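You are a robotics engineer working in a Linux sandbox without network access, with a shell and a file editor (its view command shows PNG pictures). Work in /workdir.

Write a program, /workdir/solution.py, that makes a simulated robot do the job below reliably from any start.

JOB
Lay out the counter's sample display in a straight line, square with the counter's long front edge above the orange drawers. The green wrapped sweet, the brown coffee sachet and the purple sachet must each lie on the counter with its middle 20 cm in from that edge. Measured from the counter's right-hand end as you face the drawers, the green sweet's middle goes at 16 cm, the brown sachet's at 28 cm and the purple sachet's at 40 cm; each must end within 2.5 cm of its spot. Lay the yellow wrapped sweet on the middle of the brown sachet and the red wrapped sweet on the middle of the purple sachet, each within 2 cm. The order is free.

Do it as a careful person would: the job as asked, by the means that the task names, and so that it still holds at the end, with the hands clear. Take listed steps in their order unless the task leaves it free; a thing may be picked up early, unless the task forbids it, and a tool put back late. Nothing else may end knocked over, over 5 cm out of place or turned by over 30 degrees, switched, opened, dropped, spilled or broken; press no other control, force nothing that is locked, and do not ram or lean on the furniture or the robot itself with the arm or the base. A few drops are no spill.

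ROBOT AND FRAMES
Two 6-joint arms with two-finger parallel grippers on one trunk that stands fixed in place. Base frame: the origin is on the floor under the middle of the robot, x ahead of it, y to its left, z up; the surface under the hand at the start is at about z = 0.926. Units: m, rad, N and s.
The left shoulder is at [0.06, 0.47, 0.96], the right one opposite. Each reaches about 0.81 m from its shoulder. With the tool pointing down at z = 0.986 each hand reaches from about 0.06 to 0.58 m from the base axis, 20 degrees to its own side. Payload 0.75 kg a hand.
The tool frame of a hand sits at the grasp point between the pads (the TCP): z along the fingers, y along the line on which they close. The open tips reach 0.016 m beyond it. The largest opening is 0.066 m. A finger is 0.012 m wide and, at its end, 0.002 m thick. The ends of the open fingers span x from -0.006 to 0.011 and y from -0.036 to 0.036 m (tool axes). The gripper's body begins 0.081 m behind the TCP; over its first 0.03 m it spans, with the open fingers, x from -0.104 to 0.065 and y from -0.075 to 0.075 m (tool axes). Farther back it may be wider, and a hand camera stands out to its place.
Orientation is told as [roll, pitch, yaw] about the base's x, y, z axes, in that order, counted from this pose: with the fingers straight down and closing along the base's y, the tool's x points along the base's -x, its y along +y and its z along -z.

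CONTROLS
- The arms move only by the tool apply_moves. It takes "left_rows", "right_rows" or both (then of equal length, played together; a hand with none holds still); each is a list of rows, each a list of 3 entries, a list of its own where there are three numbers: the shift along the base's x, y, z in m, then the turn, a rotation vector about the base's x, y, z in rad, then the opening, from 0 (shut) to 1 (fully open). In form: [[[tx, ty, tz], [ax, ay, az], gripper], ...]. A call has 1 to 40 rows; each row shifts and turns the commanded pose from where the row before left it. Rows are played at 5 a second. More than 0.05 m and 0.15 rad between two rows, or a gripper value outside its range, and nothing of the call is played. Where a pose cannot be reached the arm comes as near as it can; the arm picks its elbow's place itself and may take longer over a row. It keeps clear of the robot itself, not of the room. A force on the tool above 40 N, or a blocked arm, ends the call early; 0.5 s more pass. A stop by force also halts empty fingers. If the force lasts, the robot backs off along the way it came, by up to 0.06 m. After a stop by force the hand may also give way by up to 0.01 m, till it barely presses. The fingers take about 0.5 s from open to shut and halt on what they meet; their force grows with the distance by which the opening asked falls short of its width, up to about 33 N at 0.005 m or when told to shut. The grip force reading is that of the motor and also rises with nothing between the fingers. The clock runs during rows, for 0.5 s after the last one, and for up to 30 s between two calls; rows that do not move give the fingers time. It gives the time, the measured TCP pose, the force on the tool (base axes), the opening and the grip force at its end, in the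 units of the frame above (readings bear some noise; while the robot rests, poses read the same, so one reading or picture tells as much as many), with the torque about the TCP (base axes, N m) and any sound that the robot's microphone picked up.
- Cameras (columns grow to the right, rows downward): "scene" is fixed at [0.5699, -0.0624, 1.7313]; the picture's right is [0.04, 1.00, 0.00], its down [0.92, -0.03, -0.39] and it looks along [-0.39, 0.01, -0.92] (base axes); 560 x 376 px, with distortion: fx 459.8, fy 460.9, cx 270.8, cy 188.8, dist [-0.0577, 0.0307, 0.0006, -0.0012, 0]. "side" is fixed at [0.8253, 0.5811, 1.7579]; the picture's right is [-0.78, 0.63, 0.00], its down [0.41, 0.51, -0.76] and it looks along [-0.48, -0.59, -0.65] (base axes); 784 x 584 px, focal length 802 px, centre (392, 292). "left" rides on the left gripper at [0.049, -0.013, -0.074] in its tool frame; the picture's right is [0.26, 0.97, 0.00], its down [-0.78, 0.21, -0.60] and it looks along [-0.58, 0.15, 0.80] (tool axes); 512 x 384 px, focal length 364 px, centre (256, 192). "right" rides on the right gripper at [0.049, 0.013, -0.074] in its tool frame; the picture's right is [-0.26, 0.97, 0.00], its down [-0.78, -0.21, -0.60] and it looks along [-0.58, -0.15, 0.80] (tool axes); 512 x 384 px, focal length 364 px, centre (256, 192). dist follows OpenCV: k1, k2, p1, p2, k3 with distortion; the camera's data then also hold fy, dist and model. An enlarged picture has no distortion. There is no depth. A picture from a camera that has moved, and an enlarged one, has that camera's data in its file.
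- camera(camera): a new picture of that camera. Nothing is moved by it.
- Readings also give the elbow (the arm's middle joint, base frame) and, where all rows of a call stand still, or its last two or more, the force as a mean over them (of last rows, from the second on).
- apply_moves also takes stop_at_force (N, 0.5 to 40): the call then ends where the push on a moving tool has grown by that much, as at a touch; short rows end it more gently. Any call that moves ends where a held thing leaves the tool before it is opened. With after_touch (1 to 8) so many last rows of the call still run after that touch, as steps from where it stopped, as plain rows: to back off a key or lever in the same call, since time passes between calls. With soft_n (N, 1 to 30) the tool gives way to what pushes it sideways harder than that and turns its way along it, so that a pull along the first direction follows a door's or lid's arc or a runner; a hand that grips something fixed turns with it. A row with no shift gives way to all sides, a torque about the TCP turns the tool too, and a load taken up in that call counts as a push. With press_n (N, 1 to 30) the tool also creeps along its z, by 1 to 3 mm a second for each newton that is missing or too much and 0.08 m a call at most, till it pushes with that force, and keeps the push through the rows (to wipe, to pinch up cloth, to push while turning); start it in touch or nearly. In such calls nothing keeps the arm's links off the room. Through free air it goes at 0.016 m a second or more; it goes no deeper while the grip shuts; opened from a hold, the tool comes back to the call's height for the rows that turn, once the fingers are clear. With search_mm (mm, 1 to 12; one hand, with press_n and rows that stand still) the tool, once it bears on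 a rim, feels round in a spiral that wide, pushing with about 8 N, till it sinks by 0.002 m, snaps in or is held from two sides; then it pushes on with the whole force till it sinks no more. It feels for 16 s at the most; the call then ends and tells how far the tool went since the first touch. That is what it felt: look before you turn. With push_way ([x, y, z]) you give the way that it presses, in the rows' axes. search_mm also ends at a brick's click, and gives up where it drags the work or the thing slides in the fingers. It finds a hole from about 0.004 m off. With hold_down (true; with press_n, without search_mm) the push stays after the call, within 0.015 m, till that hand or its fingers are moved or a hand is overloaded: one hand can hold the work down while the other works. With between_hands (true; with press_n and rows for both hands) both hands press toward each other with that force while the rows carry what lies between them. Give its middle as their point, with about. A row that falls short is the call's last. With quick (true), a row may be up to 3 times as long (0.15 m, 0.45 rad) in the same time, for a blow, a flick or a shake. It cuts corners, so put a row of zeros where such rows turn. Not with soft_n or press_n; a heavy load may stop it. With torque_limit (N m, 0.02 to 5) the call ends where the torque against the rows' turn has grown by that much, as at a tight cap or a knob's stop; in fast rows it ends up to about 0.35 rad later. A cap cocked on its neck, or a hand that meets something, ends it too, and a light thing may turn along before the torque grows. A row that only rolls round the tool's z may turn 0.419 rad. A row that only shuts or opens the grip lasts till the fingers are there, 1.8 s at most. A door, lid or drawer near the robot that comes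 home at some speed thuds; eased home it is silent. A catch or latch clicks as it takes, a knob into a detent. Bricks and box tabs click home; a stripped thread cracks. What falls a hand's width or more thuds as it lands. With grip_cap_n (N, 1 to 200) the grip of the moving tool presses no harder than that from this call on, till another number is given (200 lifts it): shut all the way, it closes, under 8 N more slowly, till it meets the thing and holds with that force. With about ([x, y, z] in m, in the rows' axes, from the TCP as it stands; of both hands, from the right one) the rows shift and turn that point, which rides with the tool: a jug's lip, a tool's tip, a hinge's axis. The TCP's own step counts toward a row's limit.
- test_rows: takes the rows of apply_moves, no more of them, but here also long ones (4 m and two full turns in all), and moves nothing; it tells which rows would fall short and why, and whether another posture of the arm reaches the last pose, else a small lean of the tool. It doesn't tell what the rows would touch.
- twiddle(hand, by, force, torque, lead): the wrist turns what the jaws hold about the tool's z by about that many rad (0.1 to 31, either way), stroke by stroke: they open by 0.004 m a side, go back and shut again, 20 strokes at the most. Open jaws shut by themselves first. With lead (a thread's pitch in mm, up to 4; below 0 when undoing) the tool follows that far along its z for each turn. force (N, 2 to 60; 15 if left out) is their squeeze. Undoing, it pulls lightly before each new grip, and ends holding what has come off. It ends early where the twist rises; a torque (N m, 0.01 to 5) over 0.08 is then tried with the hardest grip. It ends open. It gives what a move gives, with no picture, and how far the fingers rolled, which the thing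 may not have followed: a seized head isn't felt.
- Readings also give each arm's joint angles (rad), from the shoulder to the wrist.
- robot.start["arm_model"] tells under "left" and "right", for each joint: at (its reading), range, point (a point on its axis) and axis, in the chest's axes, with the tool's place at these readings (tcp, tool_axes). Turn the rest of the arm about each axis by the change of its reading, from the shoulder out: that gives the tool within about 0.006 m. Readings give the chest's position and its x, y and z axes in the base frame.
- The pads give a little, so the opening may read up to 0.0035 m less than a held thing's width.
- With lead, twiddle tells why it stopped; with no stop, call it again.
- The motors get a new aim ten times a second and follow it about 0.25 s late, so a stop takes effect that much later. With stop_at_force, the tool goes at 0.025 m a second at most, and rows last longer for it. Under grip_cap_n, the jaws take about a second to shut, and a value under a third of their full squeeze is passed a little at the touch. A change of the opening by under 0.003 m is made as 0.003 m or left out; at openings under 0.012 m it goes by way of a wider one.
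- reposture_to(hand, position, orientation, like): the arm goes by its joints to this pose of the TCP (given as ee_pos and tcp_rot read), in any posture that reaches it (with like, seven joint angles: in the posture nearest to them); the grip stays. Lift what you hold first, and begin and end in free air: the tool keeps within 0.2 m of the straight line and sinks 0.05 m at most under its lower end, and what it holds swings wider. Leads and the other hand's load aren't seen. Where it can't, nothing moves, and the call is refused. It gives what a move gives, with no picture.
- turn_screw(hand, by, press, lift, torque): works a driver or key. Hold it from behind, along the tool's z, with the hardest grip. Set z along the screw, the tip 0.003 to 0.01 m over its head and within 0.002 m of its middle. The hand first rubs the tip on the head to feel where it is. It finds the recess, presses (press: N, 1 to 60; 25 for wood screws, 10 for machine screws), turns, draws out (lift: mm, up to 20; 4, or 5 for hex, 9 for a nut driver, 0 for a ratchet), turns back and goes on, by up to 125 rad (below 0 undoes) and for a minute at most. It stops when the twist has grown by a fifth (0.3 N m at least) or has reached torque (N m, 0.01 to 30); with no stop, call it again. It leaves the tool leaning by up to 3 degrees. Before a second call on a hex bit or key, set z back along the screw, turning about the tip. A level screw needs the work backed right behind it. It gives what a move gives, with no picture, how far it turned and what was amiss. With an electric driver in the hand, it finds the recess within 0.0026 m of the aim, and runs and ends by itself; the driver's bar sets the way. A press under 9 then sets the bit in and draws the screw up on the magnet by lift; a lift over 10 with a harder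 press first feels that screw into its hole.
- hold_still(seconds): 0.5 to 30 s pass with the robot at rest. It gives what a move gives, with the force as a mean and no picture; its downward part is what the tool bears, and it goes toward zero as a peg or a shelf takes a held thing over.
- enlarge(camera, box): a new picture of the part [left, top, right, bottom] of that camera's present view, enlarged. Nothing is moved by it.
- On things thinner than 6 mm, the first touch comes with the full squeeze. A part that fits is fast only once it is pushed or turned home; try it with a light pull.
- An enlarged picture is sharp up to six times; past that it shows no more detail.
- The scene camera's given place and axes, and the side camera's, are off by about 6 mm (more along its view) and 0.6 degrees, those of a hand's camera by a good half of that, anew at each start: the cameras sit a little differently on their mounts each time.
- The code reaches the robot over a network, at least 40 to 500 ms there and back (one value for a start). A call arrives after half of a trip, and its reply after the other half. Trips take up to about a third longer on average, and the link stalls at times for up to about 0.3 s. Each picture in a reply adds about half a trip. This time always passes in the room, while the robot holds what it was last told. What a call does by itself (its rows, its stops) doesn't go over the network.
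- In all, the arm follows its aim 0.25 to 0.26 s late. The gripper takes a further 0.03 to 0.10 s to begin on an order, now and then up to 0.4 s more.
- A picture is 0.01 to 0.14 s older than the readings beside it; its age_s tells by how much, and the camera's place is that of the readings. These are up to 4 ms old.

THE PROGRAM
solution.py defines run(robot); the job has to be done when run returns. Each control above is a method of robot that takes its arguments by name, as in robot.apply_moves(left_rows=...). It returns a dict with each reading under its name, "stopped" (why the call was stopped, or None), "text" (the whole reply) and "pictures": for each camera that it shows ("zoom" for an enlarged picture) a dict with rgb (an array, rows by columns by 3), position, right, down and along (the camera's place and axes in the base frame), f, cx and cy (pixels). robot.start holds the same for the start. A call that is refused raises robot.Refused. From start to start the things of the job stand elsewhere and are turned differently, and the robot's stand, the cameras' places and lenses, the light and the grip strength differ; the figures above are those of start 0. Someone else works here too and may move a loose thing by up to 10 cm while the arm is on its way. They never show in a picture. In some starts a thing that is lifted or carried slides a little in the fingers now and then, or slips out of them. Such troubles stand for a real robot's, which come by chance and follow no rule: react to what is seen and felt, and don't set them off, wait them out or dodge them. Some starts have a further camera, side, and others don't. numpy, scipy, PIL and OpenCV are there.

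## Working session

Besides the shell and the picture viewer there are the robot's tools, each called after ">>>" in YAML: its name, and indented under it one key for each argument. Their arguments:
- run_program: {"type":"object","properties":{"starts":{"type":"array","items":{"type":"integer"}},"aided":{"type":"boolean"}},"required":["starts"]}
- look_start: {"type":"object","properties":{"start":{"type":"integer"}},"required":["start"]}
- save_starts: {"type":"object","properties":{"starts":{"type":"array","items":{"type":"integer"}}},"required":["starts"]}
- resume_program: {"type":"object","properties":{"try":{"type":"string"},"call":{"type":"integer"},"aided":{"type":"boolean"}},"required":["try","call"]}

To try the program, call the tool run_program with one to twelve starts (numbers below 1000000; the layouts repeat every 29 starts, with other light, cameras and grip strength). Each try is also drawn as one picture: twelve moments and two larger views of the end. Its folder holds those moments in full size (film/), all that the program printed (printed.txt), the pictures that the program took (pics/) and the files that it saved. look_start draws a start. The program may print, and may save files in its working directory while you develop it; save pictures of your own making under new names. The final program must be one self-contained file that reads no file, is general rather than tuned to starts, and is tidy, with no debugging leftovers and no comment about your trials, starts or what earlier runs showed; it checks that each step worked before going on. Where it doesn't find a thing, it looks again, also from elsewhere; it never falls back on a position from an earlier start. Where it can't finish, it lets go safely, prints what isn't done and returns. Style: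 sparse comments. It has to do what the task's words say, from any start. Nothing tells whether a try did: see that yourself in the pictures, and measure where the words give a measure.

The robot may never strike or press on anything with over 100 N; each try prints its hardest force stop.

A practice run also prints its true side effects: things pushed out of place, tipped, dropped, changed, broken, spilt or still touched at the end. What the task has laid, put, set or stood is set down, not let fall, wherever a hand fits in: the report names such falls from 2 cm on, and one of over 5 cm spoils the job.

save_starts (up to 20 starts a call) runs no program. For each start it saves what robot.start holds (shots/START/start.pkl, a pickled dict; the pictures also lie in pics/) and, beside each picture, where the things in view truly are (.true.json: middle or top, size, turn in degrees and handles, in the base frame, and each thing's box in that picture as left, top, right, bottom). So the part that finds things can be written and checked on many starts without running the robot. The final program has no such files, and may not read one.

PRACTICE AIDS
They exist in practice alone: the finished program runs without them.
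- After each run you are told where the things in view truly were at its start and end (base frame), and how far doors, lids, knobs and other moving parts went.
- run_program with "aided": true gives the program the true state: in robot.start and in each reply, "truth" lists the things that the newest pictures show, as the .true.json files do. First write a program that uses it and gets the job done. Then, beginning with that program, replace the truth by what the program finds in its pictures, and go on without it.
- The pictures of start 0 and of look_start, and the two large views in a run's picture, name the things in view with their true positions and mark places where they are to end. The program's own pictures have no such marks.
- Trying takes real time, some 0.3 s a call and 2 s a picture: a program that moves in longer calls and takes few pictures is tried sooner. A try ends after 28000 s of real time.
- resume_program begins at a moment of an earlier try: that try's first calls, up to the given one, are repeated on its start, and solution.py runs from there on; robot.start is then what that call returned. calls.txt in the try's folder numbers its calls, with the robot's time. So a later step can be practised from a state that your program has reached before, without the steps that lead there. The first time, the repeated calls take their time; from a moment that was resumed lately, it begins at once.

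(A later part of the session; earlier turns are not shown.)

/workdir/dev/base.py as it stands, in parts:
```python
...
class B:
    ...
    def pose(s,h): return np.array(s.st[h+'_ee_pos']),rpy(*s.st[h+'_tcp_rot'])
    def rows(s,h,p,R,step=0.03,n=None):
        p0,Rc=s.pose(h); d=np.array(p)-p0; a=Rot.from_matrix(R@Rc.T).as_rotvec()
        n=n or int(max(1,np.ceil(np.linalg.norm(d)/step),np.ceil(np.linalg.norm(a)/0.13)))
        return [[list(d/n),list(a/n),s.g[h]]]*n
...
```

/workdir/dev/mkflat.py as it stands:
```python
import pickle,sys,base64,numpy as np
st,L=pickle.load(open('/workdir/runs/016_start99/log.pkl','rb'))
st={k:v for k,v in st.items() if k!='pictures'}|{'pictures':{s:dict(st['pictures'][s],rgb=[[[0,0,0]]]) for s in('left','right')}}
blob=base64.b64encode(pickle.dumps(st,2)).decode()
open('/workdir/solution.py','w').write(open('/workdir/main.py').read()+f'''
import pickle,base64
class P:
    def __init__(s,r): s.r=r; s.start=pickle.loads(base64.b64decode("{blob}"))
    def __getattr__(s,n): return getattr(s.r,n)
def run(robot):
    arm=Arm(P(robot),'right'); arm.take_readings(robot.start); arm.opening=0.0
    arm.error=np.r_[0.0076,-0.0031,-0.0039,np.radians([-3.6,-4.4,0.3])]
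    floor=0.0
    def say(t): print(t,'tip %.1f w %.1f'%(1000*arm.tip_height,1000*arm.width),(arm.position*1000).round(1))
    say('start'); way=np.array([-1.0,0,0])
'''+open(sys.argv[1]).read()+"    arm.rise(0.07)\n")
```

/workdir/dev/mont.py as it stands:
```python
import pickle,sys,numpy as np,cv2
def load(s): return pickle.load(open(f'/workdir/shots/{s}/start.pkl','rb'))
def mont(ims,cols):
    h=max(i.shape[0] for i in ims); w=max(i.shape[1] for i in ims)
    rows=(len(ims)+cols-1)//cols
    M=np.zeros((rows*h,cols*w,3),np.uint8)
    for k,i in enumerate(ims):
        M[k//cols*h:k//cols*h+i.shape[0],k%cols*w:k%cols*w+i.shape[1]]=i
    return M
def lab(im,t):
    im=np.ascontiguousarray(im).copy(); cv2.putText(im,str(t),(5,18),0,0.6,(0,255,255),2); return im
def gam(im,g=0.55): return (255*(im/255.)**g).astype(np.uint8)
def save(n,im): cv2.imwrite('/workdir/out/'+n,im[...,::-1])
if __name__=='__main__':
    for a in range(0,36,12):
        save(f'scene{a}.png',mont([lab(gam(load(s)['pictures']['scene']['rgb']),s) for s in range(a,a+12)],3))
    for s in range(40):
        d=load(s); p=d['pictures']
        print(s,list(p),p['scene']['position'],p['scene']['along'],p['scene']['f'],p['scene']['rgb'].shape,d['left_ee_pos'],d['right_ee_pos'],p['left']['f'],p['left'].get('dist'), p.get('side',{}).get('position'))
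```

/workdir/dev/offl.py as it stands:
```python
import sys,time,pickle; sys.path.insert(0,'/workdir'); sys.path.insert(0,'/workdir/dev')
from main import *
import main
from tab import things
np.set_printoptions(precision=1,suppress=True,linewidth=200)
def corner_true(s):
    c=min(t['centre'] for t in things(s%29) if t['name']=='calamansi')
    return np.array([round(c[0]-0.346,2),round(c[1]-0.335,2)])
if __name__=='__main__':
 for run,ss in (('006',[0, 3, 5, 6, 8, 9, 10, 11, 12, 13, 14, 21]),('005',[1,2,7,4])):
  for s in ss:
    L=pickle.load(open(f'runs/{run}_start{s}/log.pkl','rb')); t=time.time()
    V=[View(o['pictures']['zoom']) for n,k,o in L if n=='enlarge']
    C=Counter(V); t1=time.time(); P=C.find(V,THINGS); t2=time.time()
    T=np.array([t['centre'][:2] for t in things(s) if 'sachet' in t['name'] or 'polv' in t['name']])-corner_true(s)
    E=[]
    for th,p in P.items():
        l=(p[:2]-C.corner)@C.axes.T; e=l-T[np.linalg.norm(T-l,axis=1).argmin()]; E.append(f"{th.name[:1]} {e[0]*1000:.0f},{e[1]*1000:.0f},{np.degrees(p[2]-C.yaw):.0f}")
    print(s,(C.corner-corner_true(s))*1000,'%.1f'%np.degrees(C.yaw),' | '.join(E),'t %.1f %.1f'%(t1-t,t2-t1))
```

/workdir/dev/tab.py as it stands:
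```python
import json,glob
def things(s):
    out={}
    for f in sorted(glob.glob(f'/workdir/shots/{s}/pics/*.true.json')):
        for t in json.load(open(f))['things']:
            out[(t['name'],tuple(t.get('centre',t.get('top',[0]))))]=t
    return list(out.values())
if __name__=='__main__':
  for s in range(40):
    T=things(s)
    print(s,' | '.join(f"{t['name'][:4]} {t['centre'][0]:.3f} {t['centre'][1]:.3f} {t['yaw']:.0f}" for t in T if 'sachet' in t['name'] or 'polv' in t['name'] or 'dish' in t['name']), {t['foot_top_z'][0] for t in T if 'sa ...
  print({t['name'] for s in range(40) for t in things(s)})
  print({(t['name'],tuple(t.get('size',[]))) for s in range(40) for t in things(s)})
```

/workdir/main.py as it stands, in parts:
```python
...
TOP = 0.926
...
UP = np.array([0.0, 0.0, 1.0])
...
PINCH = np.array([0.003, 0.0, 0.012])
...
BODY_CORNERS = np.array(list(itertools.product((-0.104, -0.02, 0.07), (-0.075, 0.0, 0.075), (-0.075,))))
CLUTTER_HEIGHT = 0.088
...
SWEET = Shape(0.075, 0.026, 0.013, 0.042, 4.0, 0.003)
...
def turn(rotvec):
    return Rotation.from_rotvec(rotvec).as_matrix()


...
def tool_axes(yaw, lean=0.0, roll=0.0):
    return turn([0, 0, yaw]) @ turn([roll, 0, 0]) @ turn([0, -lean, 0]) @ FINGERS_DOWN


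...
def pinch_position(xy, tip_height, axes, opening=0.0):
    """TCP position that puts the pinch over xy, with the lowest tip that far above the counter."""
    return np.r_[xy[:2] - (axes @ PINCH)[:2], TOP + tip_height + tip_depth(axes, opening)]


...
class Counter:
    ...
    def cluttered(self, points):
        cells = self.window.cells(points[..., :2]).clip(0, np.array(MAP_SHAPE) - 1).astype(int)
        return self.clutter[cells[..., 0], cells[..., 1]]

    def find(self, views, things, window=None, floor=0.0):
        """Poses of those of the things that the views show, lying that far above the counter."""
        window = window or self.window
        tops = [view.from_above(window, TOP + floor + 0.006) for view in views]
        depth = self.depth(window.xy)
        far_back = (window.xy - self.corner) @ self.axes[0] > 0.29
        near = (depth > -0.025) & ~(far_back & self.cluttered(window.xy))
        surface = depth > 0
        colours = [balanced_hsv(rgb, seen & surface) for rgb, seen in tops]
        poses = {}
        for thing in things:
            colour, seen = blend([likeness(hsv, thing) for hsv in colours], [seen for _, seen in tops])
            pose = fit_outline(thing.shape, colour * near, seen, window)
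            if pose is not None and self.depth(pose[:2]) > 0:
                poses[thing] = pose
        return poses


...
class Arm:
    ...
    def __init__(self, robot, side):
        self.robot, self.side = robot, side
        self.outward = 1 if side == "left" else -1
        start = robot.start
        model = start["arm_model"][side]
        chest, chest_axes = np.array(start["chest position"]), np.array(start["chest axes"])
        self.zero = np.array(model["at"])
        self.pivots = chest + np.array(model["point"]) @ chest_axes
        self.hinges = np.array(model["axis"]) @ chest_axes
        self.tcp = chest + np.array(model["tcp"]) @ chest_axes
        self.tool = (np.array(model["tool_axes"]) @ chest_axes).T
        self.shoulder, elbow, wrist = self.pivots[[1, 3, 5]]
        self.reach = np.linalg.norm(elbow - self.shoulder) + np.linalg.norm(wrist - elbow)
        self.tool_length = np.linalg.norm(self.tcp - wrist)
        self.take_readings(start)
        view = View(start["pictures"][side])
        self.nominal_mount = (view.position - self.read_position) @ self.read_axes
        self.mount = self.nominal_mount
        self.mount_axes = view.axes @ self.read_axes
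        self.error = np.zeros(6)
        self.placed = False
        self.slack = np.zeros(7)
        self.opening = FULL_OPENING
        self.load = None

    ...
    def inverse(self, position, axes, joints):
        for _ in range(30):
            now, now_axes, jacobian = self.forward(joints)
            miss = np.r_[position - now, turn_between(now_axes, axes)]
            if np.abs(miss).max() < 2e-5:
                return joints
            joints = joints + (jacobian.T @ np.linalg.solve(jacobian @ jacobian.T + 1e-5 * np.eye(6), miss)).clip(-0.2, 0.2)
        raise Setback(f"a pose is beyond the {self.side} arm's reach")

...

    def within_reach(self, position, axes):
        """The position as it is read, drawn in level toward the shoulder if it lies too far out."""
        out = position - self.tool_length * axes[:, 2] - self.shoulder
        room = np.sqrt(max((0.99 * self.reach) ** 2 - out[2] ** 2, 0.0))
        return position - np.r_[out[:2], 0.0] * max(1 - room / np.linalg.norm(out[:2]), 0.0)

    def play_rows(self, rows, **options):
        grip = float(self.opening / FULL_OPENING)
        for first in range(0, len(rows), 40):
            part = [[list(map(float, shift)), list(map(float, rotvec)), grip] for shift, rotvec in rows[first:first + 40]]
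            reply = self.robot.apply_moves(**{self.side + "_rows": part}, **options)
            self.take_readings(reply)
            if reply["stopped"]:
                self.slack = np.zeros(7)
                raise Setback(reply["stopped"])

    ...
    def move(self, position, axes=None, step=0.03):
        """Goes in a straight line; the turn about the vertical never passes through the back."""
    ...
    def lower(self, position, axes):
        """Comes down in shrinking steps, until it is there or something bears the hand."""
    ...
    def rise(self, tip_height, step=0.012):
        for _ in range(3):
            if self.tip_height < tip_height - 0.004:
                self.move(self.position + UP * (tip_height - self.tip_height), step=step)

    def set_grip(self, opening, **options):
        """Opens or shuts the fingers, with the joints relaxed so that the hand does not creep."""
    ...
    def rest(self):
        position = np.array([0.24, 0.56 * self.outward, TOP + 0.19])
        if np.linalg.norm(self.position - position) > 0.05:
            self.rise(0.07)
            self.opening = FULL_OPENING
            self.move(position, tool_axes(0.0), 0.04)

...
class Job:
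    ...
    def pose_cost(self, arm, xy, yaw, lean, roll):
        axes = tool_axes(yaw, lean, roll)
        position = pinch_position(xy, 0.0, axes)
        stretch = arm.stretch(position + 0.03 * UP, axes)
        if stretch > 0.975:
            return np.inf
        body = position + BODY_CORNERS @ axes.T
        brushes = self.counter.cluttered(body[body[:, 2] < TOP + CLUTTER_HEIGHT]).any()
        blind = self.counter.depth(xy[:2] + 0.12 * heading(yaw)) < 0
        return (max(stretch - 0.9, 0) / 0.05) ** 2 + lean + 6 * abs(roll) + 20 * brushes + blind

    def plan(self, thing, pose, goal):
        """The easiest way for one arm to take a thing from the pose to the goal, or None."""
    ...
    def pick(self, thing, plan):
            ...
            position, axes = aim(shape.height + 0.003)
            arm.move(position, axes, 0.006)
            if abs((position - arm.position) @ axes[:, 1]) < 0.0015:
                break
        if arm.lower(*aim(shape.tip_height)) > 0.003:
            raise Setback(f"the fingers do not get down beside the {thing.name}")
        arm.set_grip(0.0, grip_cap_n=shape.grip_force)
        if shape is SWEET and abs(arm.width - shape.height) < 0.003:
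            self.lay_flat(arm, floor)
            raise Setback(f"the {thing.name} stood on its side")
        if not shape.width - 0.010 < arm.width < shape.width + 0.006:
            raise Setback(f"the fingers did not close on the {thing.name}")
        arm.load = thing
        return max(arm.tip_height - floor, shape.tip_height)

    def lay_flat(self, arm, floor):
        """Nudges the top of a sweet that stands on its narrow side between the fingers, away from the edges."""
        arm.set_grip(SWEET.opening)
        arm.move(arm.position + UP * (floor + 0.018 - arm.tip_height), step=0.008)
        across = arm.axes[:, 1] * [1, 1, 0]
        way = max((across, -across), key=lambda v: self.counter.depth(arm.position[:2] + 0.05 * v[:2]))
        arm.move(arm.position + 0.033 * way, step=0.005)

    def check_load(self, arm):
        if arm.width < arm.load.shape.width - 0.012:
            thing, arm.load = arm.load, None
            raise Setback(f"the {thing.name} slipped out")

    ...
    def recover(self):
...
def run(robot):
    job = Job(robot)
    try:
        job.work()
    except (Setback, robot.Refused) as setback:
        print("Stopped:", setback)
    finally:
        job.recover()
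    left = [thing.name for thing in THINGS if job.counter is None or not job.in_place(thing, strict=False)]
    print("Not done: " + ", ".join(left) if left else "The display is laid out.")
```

```bash
cd /workdir && cp main.py dev/main_before_flat.py && python3 - <<'EOF'
s=open('main.py').read()
old=s[s.index("    def lay_flat(self, arm, floor):"):s.index("    def check_load(self, arm):")]
new='''    def lay_flat(self, arm, pose, lean, floor):
        """Tilts a sweet that is held on its narrow side until it lies down, and leaves it there."""
        def aim(roll):
            axes = tool_axes(pose[2], lean, roll)
            position = pinch_position(pose, floor + 0.004, axes, SWEET.width)
            return position + UP * max(TOP + 0.018 - (position + BODY_CORNERS @ axes.T)[:, 2].min(), 0.0), axes

        position, axes = max(map(aim, (0.68, -0.68)), key=lambda tilted: arm.joint_margin(*tilted))
        arm.rise(floor + 0.02, 0.008)
        arm.move(position + 0.012 * UP, axes, 0.015)
        arm.lower(position, axes)
        arm.set_grip(SWEET.width + 0.004)
        arm.move(arm.position - 0.05 * axes[:, 2], axes, 0.008)

'''
s=s.replace(old,new)
s=s.replace("self.lay_flat(arm, floor)","self.lay_flat(arm, pose, plan.lean, floor)")
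s=s.replace('''        self.zero = np.array(model["at"])
''','''        self.zero = np.array(model["at"])
        self.limits = np.array(model["range"]).T
''')
s=s.replace('''    def within_reach(self, position, axes):
''','''    def joint_margin(self, position, axes):
        """How far the joints stay from their limits at a pose."""
        try:
            joints = self.inverse(position - self.error[:3], turn(-self.error[3:]) @ axes, self.joints)
        except Setback:
            return -np.inf
        low, high = self.limits
        return np.minimum(joints - low, high - joints)[high > low].min()

    def within_reach(self, position, axes):
''')
s=s.replace('''        return (max(stretch - 0.9, 0) / 0.05) ** 2 + lean + 6 * abs(roll) + 20 * brushes + blind
''','''        twisted = abs(np.arctan2(xy[1] - arm.shoulder[1], xy[0] - arm.shoulder[0]) - yaw) > 2.75
        return (max(stretch - 0.9, 0) / 0.05) ** 2 + lean + 6 * abs(roll) + 20 * brushes + blind + 2 * twisted
''')
open('main.py','w').write(s)
EOF
cat > dev/f2.txt <<'EOF'
    yaw=np.arctan2(-arm.axes[0,1],arm.axes[1,1]); print('yaw',yaw)
    xy=(arm.position+arm.axes@PINCH)[:2]
    Job.lay_flat(None,arm,np.r_[xy,yaw],0.0,floor); say('done')
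    print(arm.joints)
    arm.rise(0.07); arm.rest(); say('rest')
EOF
python3 dev/mkflat.py dev/f2.txt; cat dev/d5.py | head -40; cat dev/dbg.py | head -80
```

```text
import sys; sys.path.insert(0,'/workdir/dev')
from offl import *
from mont import *
class Fake:
    def __init__(s,start): s.start=start; s.pic=None
for s in range(29):
    J=Job(Fake(load(s)))
    C=Counter.__new__(Counter); C.window=Window(); C.corner=corner_true(s); C.yaw=0; C.axes=np.eye(2)
    l=C.window.xy-C.corner
    C.clutter=grow((l[...,0]>0.305)&(l[...,1]>0.18)&(l[...,1]<0.48),21)
    J.counter=C
    T=[t for t in things(s) if 'sachet' in t['name']]+[t for t in things(s) if 'polv' in t['name']]
    J.poses={th:np.r_[t['centre'][:2],0 if th.shape is SACHET else np.pi/2-0.01] for th,t in zip((BROWN,PURPLE,GREEN,YELLOW,RED),T)}
    out=[]; t=time.time()
    for _ in range(14):
        if all(J.in_place(x) for x in THINGS): break
        m=J.next_move()
        if m is None: out.append('STUCK'); break
        th,p=m; J.tries[th]+=1; J.poses[th]=p.goal.copy()
        out.append(f"{th.name[0]}{'' if J.in_place(th) else '*'}:{p.arm.side[0].upper()} y{np.degrees(p.pick_yaw):.0f} l{np.degrees(p.lean):.0f} r{np.degrees(p.roll):.0f} c{p.cost:.1f}")
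    print(s,' | '.join(out),'t%.1f'%(time.time()-t))


import pickle as _pk, time as _tm, traceback as _tb
np.set_printoptions(precision=1, suppress=True, linewidth=220)
_run = run
_T = [0.0]
_LOG = []
_F = []


def _p(*a):
    if not _F:
        _F.append(open("notes.txt", "w"))
    print("%6.1f #%d" % (_T[0], len(_LOG)), *a, file=_F[0], flush=True)


class _Proxy:
    def __init__(s, r):
        s._r = r
        s.start = r.start
        s.Refused = r.Refused

    def __getattr__(s, n):
        f = getattr(s._r, n)

        def g(**k):
            try:
                o = f(**k)
            except Exception as e:
                _p("REFUSED", n, e)
                raise
            _T[0] = o.get("time", _T[0])
            q = dict(o)
            if q.get("pictures"):
                q["pictures"] = {c: dict(p, rgb=cv2.imencode(".jpg", np.asarray(p["rgb"]), [1, 97])[1]) for c, p in q["pictures"].items()}
            _LOG.append((n, k, q))
            if o.get("stopped"):
                _p("STOPPED", o["stopped"])
            if "sound" in o.get("text", "") or "thud" in o.get("text", ""):
                _p("SOUND", [l for l in o["text"].split("\n") if "sound" in l or "thud" in l])
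            return o
        return g


def _wrap(cls, name, after):
    f = getattr(cls, name)

    def g(self, *a, **k):
        r = f(self, *a, **k)
        after(self, r, *a, **k)
        return r
    setattr(cls, name, g)


def _st(a):
    o = [q for n, k, q in _LOG if n == "apply_moves"][-1]
    return "%s tip %.1f w %.1f F %s g %.1f" % (a.side[0], 1000 * a.tip_height, 1000 * a.width, np.array(o[a.side + "_ft_force"]), o[a.side + "_grasp_force"])


def _pp(p):
    return "None" if p is None else "(%.1f %.1f %.0f)" % (1000 * p[0], 1000 * p[1], np.degrees(p[2]))


_wrap(Arm, "move", lambda a, r, position, axes=None, step=0: _p("  move", position * 1000, "miss", (a.position - position) * 1000,
      "" if axes is None else np.degrees(turn_between(axes, a.axes)), _st(a)))
_wrap(Arm, "look", lambda a, r, c: _p("  look", r[1], a.error[:3] * 1000, np.degrees(a.error[3:]), "tip %.1f" % (1000 * a.tip_height)))
_wrap(Arm, "calibrate_mount", lambda a, r: _p("mount", a.side, (a.mount - a.nominal_mount) * 1000))
_wrap(Arm, "set_grip", lambda a, r, *x, **k: _p("  grip", x, k, _st(a)))
_wrap(Counter, "find", lambda c, r, v, t, *x: _p("  find" if x else "SURVEY", " ".join(
    th.name[0] + _pp(None if th not in r else r[th] if x else np.r_[(r[th][:2] - c.corner) @ c.axes.T, r[th][2] - c.yaw]) for th in t)))
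_wrap(Job, "next_move", lambda j, m: _p("MOVE", m and "%s %s yaw %.0f lean %.0f roll %.0f cost %.1f from %s to %s" % (
    m[0].name, m[1].arm.side, *np.degrees([m[1].pick_yaw, m[1].lean, m[1].roll]), m[1].cost, _pp(j.poses[m[0]]), _pp(m[1].goal))))
_init = Setback.__init__
Setback.__init__ = lambda s, *a: (_init(s, *a), _p("SETBACK", *a))[0]


def run(robot):
    try:
        _run(_Proxy(robot))
    except Exception:
```

>>> resume_program:
  try: "016_start99"
  call: 91

```text
start 99: the program ran to its end; ended at 172 s after 9 calls; force stops 0; side effects: none; picture: runs/020_start99/film.png
truly, at the start (base frame, m): coffee sachet middle [0.349, 0.0, 0.93], turned -90.0 degrees; ube powder sachet middle [0.393, 0.122, 0.93], turned -90.0 degrees; wrapped polvoron middle [0.361, -0.178, 0.932], turned -90.0 degrees; wrapped polvoron middle [0.279, -0.166, 0.932], turned -90.0 degrees; wrapped polvoron middle [0.469, -0.301, 0.932], turned -90.0 degrees; calamansi middle [0.576, -0.015, 0.943], turned -75.0 degrees; calamansi middle [0.577, -0.116, 0.943], turned -137.0 degrees; calamansi middle [0.594, 0.017, 0.943], turned 105.0 degrees; calamansi middle [0.606, 0.048, 0.943], turned 157.0 degrees; calamansi middle [0.583, -0.075, 0.943], turned 57.0 degrees; calamansi middle [0.598, -0.041, 0.943], turned -124.0 degrees; calamansi middle [0.613, -0.012, 0.943], turned -169.0 degrees; calamansi middle [0.633, 0.071, 0.943], turned 60.0 degrees; mango middle [0.67, -0.26, 0.952], turned -10.0 degrees; calamansi middle [0.631, 0.018, 0.943], turned -125.0 degrees; calamansi middle [0.631, -0.109, 0.943], turned -4.0 degrees
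truly, at the end (base frame, m): coffee sachet middle [0.378, -0.093, 0.93], turned -91.0 degrees; halo-halo counter top [0.58, 0.7, 0.926], turned -90.0 degrees; ube powder sachet middle [0.393, 0.122, 0.93], turned -90.0 degrees; wrapped polvoron middle [0.311, -0.093, 0.932], turned -91.0 degrees; wrapped polvoron middle [0.279, -0.166, 0.932], turned -89.0 degrees; wrapped polvoron middle [0.469, -0.301, 0.932], turned -90.0 degrees; halo-halo glass middle [0.58, 0.65, 0.992], turned -90.0 degrees; ice cube middle [0.61, 0.496, 0.953], turned -90.0 degrees; ice bowl middle [0.61, 0.48, 0.955], turned -90.0 degrees; ice cube middle [0.61, 0.464, 0.953], turned -90.0 degrees; halo-halo glass middle [0.61, 0.75, 0.992], turned -90.0 degrees
start tip 3.6 w 12.3 [311.4 -95.5 945.6]
yaw -1.6150918360241215
done tip 40.8 w 30.3 [350.1 -98.2 988.8]
[0.707 0.777 0.    0.778 0.618 2.075 2.482]
rest tip 173.2 w 66.0 [ 242.9 -560.5 1115.5]
```

```bash
cd /workdir && python3 - <<'EOF'
s=open('main.py').read()
s=s.replace('''    def find(self, views, things, window=None, floor=0.0):
''','''    def brushed(self, position, axes):
        """Whether the gripper's body would come among the other things on the counter."""
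        body = position + BODY_CORNERS @ axes.T
        return self.cluttered(body[body[:, 2] < TOP + CLUTTER_HEIGHT]).any()

    def find(self, views, things, window=None, floor=0.0):
''')
s=s.replace('''        body = position + BODY_CORNERS @ axes.T
        brushes = self.counter.cluttered(body[body[:, 2] < TOP + CLUTTER_HEIGHT]).any()
''','''        brushes = self.counter.brushed(position, axes)
''')
s=s.replace('''        position, axes = max(map(aim, (0.68, -0.68)), key=lambda tilted: arm.joint_margin(*tilted))
''','''        position, axes = max(map(aim, (0.68, -0.68)),
                             key=lambda tilted: arm.joint_margin(*tilted) - 10 * self.counter.brushed(*tilted))
''')
open('main.py','w').write(s)
EOF
head -12 dev/offl.py; python3 dev/d5.py > out/plan_new.txt; cp main.py dev/main_keep.py; cp dev/main_before_flat.py main.py; python3 dev/d5.py > out/plan_old.txt; cp dev/main_keep.py main.py; diff <(sed 's/ t[0-9.]*$//' out/plan_old.txt) <(sed 's/ t[0-9.]*$//' out/plan_new.txt); cat out/plan_new.txt | cut -c1-220; python3 -m pyflakes main.py 2>&1 | head
```

```text
import sys,time,pickle; sys.path.insert(0,'/workdir'); sys.path.insert(0,'/workdir/dev')
from main import *
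import main
from tab import things
np.set_printoptions(precision=1,suppress=True,linewidth=200)
def corner_true(s):
    c=min(t['centre'] for t in things(s%29) if t['name']=='calamansi')
    return np.array([round(c[0]-0.346,2),round(c[1]-0.335,2)])
if __name__=='__main__':
 for run,ss in (('006',[0, 3, 5, 6, 8, 9, 10, 11, 12, 13, 14, 21]),('005',[1,2,7,4])):
  for s in ss:
    L=pickle.load(open(f'runs/{run}_start{s}/log.pkl','rb')); t=time.time()
0 g:R y89 l10 r0 c0.4 | b*:L y0 l18 r0 c2.5 | b:R y0 l18 r0 c0.6 | p:L y0 l18 r0 c0.8 | r:R y-91 l31 r-9 c2.5 | y:R y89 l18 r0 c0.6 t1.0
1 g*:R y89 l18 r0 c1.7 | b:L y0 l31 r-9 c2.3 | p:L y0 l10 r0 c0.3 | r*:R y89 l31 r0 c2.6 | g:R y0 l0 r0 c0.0 | r:L y0 l0 r0 c0.3 | y:R y89 l25 r0 c1.0 t1.2
2 b:R y0 l31 r0 c2.4 | p:L y0 l18 r0 c0.8 | g:R y-91 l0 r0 c0.0 | r*:R y89 l0 r0 c2.2 | r:L y0 l18 r0 c0.8 | y:R y89 l18 r0 c0.6 t0.6
3 g:R y89 l10 r0 c0.3 | b*:L y0 l0 r0 c2.1 | b:R y0 l18 r0 c0.6 | p:L y0 l18 r0 c0.8 | r*:R y89 l0 r0 c2.2 | r:L y0 l18 r0 c0.8 | y:R y-91 l10 r0 c0.6 t1.0
4 b:R y0 l31 r0 c2.0 | p:L y0 l18 r0 c0.8 | g:R y-91 l0 r0 c0.0 | r*:R y89 l0 r0 c2.1 | r:L y0 l18 r0 c0.8 | y:R y-91 l18 r0 c0.6 t0.6
5 b:L y0 l31 r-9 c3.9 | p:L y0 l18 r0 c0.7 | g:R y89 l10 r0 c0.4 | r*:R y89 l31 r0 c3.4 | r:L y0 l25 r0 c1.0 | y:R y89 l31 r-5 c1.9 t0.5
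6 b*:L y0 l10 r0 c2.1 | b:R y0 l18 r0 c0.6 | p:L y0 l18 r0 c0.8 | g:R y-91 l0 r0 c0.0 | r*:R y89 l0 r0 c2.2 | r:L y0 l18 r0 c0.8 | y:R y89 l18 r0 c0.6 t0.6
7 b:R y0 l31 r0 c1.1 | p:L y0 l18 r0 c0.8 | r:R y89 l31 r-9 c2.5 | y:R y-91 l18 r0 c0.6 | g:R y-91 l0 r0 c0.0 t0.3
8 b:L y0 l25 r0 c1.1 | p:L y0 l0 r0 c0.0 | y:R y89 l31 r0 c1.8 | g:R y89 l18 r0 c0.6 | r*:R y89 l0 r0 c2.0 | r:L y0 l18 r0 c0.7 t0.7
9 b*:L y0 l18 r0 c4.1 | b:R y0 l31 r0 c2.1 | p:L y0 l18 r0 c0.8 | g:R y-91 l0 r0 c0.0 | r:R y89 l31 r-9 c2.5 | y:R y89 l18 r0 c0.6 t0.6
10 b:L y0 l31 r-9 c2.3 | p:L y0 l10 r0 c0.3 | g:R y-91 l0 r0 c0.3 | r*:R y-91 l10 r0 c2.1 | r:L y0 l10 r0 c0.3 | y:R y89 l25 r0 c1.0 t0.8
11 b:L y0 l31 r-9 c3.9 | p:L y0 l18 r0 c0.7 | g:R y89 l10 r0 c0.4 | r*:R y89 l10 r0 c2.9 | r:L y0 l25 r0 c1.1 | y:R y89 l31 r-5 c1.9 t0.6
12 b:R y0 l18 r0 c0.9 | p:L y0 l18 r0 c0.8 | g:R y-91 l0 r0 c0.0 | r*:R y89 l0 r0 c2.2 | r:L y0 l18 r0 c0.8 | y:R y-91 l18 r0 c0.6 t0.5
13 b*:L y0 l18 r0 c3.4 | b:R y0 l31 r0 c1.6 | p:L y0 l31 r0 c1.2 | g:R y-91 l0 r0 c0.0 | r*:R y-91 l25 r0 c3.4 | r:L y0 l31 r0 c1.2 | y:R y89 l25 r0 c1.0 t0.6
14 b*:L y0 l0 r0 c2.2 | b:R y0 l31 r0 c1.1 | p:L y0 l18 r0 c0.8 | g:R y-91 l0 r0 c0.0 | r:R y89 l31 r-9 c2.5 | y:R y89 l18 r0 c0.6 t0.7
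15 g:R y-91 l0 r0 c0.0 | y*:R y-91 l0 r0 c1.8 | b:R y0 l31 r0 c1.4 | p:L y0 l18 r0 c0.8 | r:R y-91 l31 r-9 c2.5 | y:R y0 l18 r0 c0.6 t0.9
16 g:R y-91 l0 r0 c0.0 | y*:R y-91 l0 r0 c1.7 | b*:L y0 l0 r0 c2.1 | b:R y0 l18 r0 c0.6 | p:L y0 l18 r0 c0.8 | r*:R y89 l0 r0 c2.1 | r:L y0 l18 r0 c0.8 | y:R y0 l18 r0 c0.6 t0.9
17 g:R y89 l18 r0 c0.8 | b*:L y0 l0 r0 c2.0 | b:R y0 l18 r0 c0.6 | p:L y0 l18 r0 c0.8 | r*:R y-91 l0 r0 c2.1 | r:L y0 l18 r0 c0.8 | y:R y-91 l18 r0 c0.6 t0.9
18 b*:L y0 l18 r0 c3.9 | b:R y0 l31 r5 c2.1 | p:L y0 l18 r0 c0.7 | g:R y89 l10 r0 c0.4 | r*:R y89 l10 r0 c3.0 | r:L y0 l25 r0 c1.1 | y:R y-91 l31 r-5 c1.9 t0.7
19 b:L y0 l31 r-9 c2.3 | p:L y0 l10 r0 c0.3 | g:R y-91 l0 r0 c0.1 | r*:R y89 l0 r0 c2.1 | r:L y0 l18 r0 c0.7 | y:R y-91 l25 r0 c1.0 t0.5
20 b:L y0 l31 r-9 c3.9 | p:L y0 l18 r0 c0.7 | g:R y89 l10 r0 c0.4 | r*:R y89 l31 r0 c3.6 | r:L y0 l18 r0 c0.7 | y:R y89 l31 r-5 c1.9 t0.6
21 b:R y0 l31 r0 c3.2 | p:L y0 l31 r-9 c2.8 | r:R y89 l31 r-9 c2.4 | g:R y-91 l0 r0 c0.0 | y:R y89 l18 r0 c0.6 t0.5
22 b*:L y0 l18 r0 c3.9 | b:R y0 l31 r5 c2.1 | p:L y0 l18 r0 c0.7 | g:R y-91 l10 r0 c0.4 | r*:R y89 l10 r0 c3.0 | r:L y0 l25 r0 c1.1 | y:R y89 l31 r-5 c1.9 t0.7
23 b*:R y0 l31 r0 c2.4 | p:L y0 l31 r0 c1.7 | r:R y89 l31 r0 c1.1 | g:R y-91 l0 r0 c0.0 | b:R y0 l0 r0 c0.1 | y:R y-91 l0 r0 c0.0 t0.2
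24 b*:L y0 l18 r0 c3.8 | b:R y0 l31 r5 c2.1 | p:L y0 l18 r0 c0.7 | g:R y89 l10 r0 c0.4 | r*:R y89 l10 r0 c2.9 | r:L y0 l25 r0 c1.1 | y:R y89 l31 r-5 c1.9 t0.8
25 b*:L y0 l0 r0 c2.0 | b:R y0 l18 r0 c0.6 | p:L y0 l18 r0 c0.8 | g:R y-91 l0 r0 c0.0 | r*:R y89 l0 r0 c2.2 | r:L y0 l18 r0 c0.8 | y:R y-91 l10 r0 c0.6 t0.7
26 b:L y0 l31 r-9 c2.3 | p:L y0 l10 r0 c0.3 | g:R y-91 l0 r0 c0.0 | r*:R y89 l0 r0 c2.0 | r:L y0 l18 r0 c0.7 | y:R y89 l25 r0 c1.0 t0.5
27 b*:L y0 l0 r0 c2.0 | b:R y0 l18 r0 c0.6 | p:L y0 l18 r0 c0.8 | r*:R y89 l0 r0 c2.2 | r:L y0 l18 r0 c0.8 | y:R y-91 l18 r0 c0.6 | g:R y-91 l0 r0 c0.0 t0.6
28 b:R y0 l25 r0 c1.0 | p:L y0 l18 r0 c0.8 | g:R y-91 l0 r0 c0.0 | r*:R y89 l0 r0 c2.2 | r:L y0 l18 r0 c0.8 | y:R y-91 l18 r0 c0.6 t0.4
python3.13: No module named pyflakes
```

```bash
cd /workdir && python3 - <<'EOF'
import ast,re,collections
src=open('main.py').read(); t=ast.parse(src)
names=set()
for n in ast.walk(t):
    if isinstance(n,(ast.FunctionDef,ast.ClassDef)): names.add(n.name)
    if isinstance(n,ast.Name): names.add(n.id)
    if isinstance(n,ast.Attribute) and isinstance(n.ctx,ast.Store): names.add(n.attr)
    if isinstance(n,ast.alias): names.add((n.asname or n.name).split('.')[0])
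    if isinstance(n,ast.arg): names.add(n.arg)
print('once:',[n for n in names if len(re.findall(r'\b'+n+r'\b',src))==1])
for f in ast.walk(t):
    if isinstance(f,ast.FunctionDef):
        st={n.id for n in ast.walk(f) if isinstance(n,ast.Name) and isinstance(n.ctx,ast.Store)}|{a.arg for a in f.args.args}
        ld={n.id for n in ast.walk(f) if isinstance(n,ast.Name) and isinstance(n.ctx,ast.Load)}
        u=st-ld-{'_'}
        if u: print(f.name,u)
print('long lines',[(i+1,len(l)) for i,l in enumerate(src.split('\n')) if len(l)>120])
print(re.findall(r'open\(|pickle|truth|start \d|trial',src))
EOF
grep -n "#" main.py
```

```text
once: ['filter', 'slice', 'all', 'Exception']
check_load {'self'}
let_go {'self'}
long lines [(476, 124), (502, 122)]
[]
32:# A soft joint sags and sticks by an angle that grows with the lever of the hand's weight.
58:# Geometry
106:# Pictures
279:# The counter
319:    # The right-hand end: a long step from the bright floor to the dark stone.
328:    # The front edge: the innermost line that runs on for most of the way from that end.
411:# The arms
674:# The job
```

```bash
cd /workdir && python3 - <<'EOF'
s=open('main.py').read()
s=s.replace('''            joints = joints + (jacobian.T @ np.linalg.solve(jacobian @ jacobian.T + 1e-5 * np.eye(6), miss)).clip(-0.2, 0.2)
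''','''            step = jacobian.T @ np.linalg.solve(jacobian @ jacobian.T + 1e-5 * np.eye(6), miss)
            joints = joints + step.clip(-0.2, 0.2)
''')
s=s.replace('''        for first in range(0, len(rows), 40):
            part = [[list(map(float, shift)), list(map(float, rotvec)), grip] for shift, rotvec in rows[first:first + 40]]
            reply = self.robot.apply_moves(**{self.side + "_rows": part}, **options)
''','''        rows = [[shift.tolist(), rotvec.tolist(), grip] for shift, rotvec in rows]
        for first in range(0, len(rows), 40):
            reply = self.robot.apply_moves(**{self.side + "_rows": rows[first:first + 40]}, **options)
''')
s=s.replace('''    except (Setback, robot.Refused) as setback:
        print("Stopped:", setback)
    finally:
        job.recover()
''','''    except Exception as trouble:
        print("Stopped:", trouble)
    job.recover()
''')
open('main.py','w').write(s)
EOF
tail -48 main.py; cp main.py solution.py; python3 -c "import solution"
```

```text
        if arm.opening == 0.0:
            arm.set_grip(min(arm.width + 0.016, FULL_OPENING))
        arm.rise(0.07)

    def recover(self):
        for arm in self.arms:
            for _ in range(3):
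                try:
                    self.withdraw(arm)
                    arm.rest()
                    break
                except (Setback, self.robot.Refused):
                    continue

    def work(self):
        self.prepare()
        fresh, idle = not self.missing(), 0
        for _ in range(40):
            try:
                if not fresh:
                    self.survey()
                fresh = False
                if all(self.in_place(thing) for thing in THINGS):
                    return
                move = self.next_move()
                if move is None:
                    idle += 1
                    if idle == 2:
                        return
                    continue
                thing, plan = move
                self.tries[thing] += 1
                self.put(thing, plan, self.pick(thing, plan))
                self.moves[thing] += 1
            except (Setback, self.robot.Refused) as setback:
                print("Looking again:", setback)
                self.recover()


def run(robot):
    job = Job(robot)
    try:
        job.work()
    except Exception as trouble:
        print("Stopped:", trouble)
    job.recover()
    left = [thing.name for thing in THINGS if job.counter is None or not job.in_place(thing, strict=False)]
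    print("Not done: " + ", ".join(left) if left else "The display is laid out.")
```

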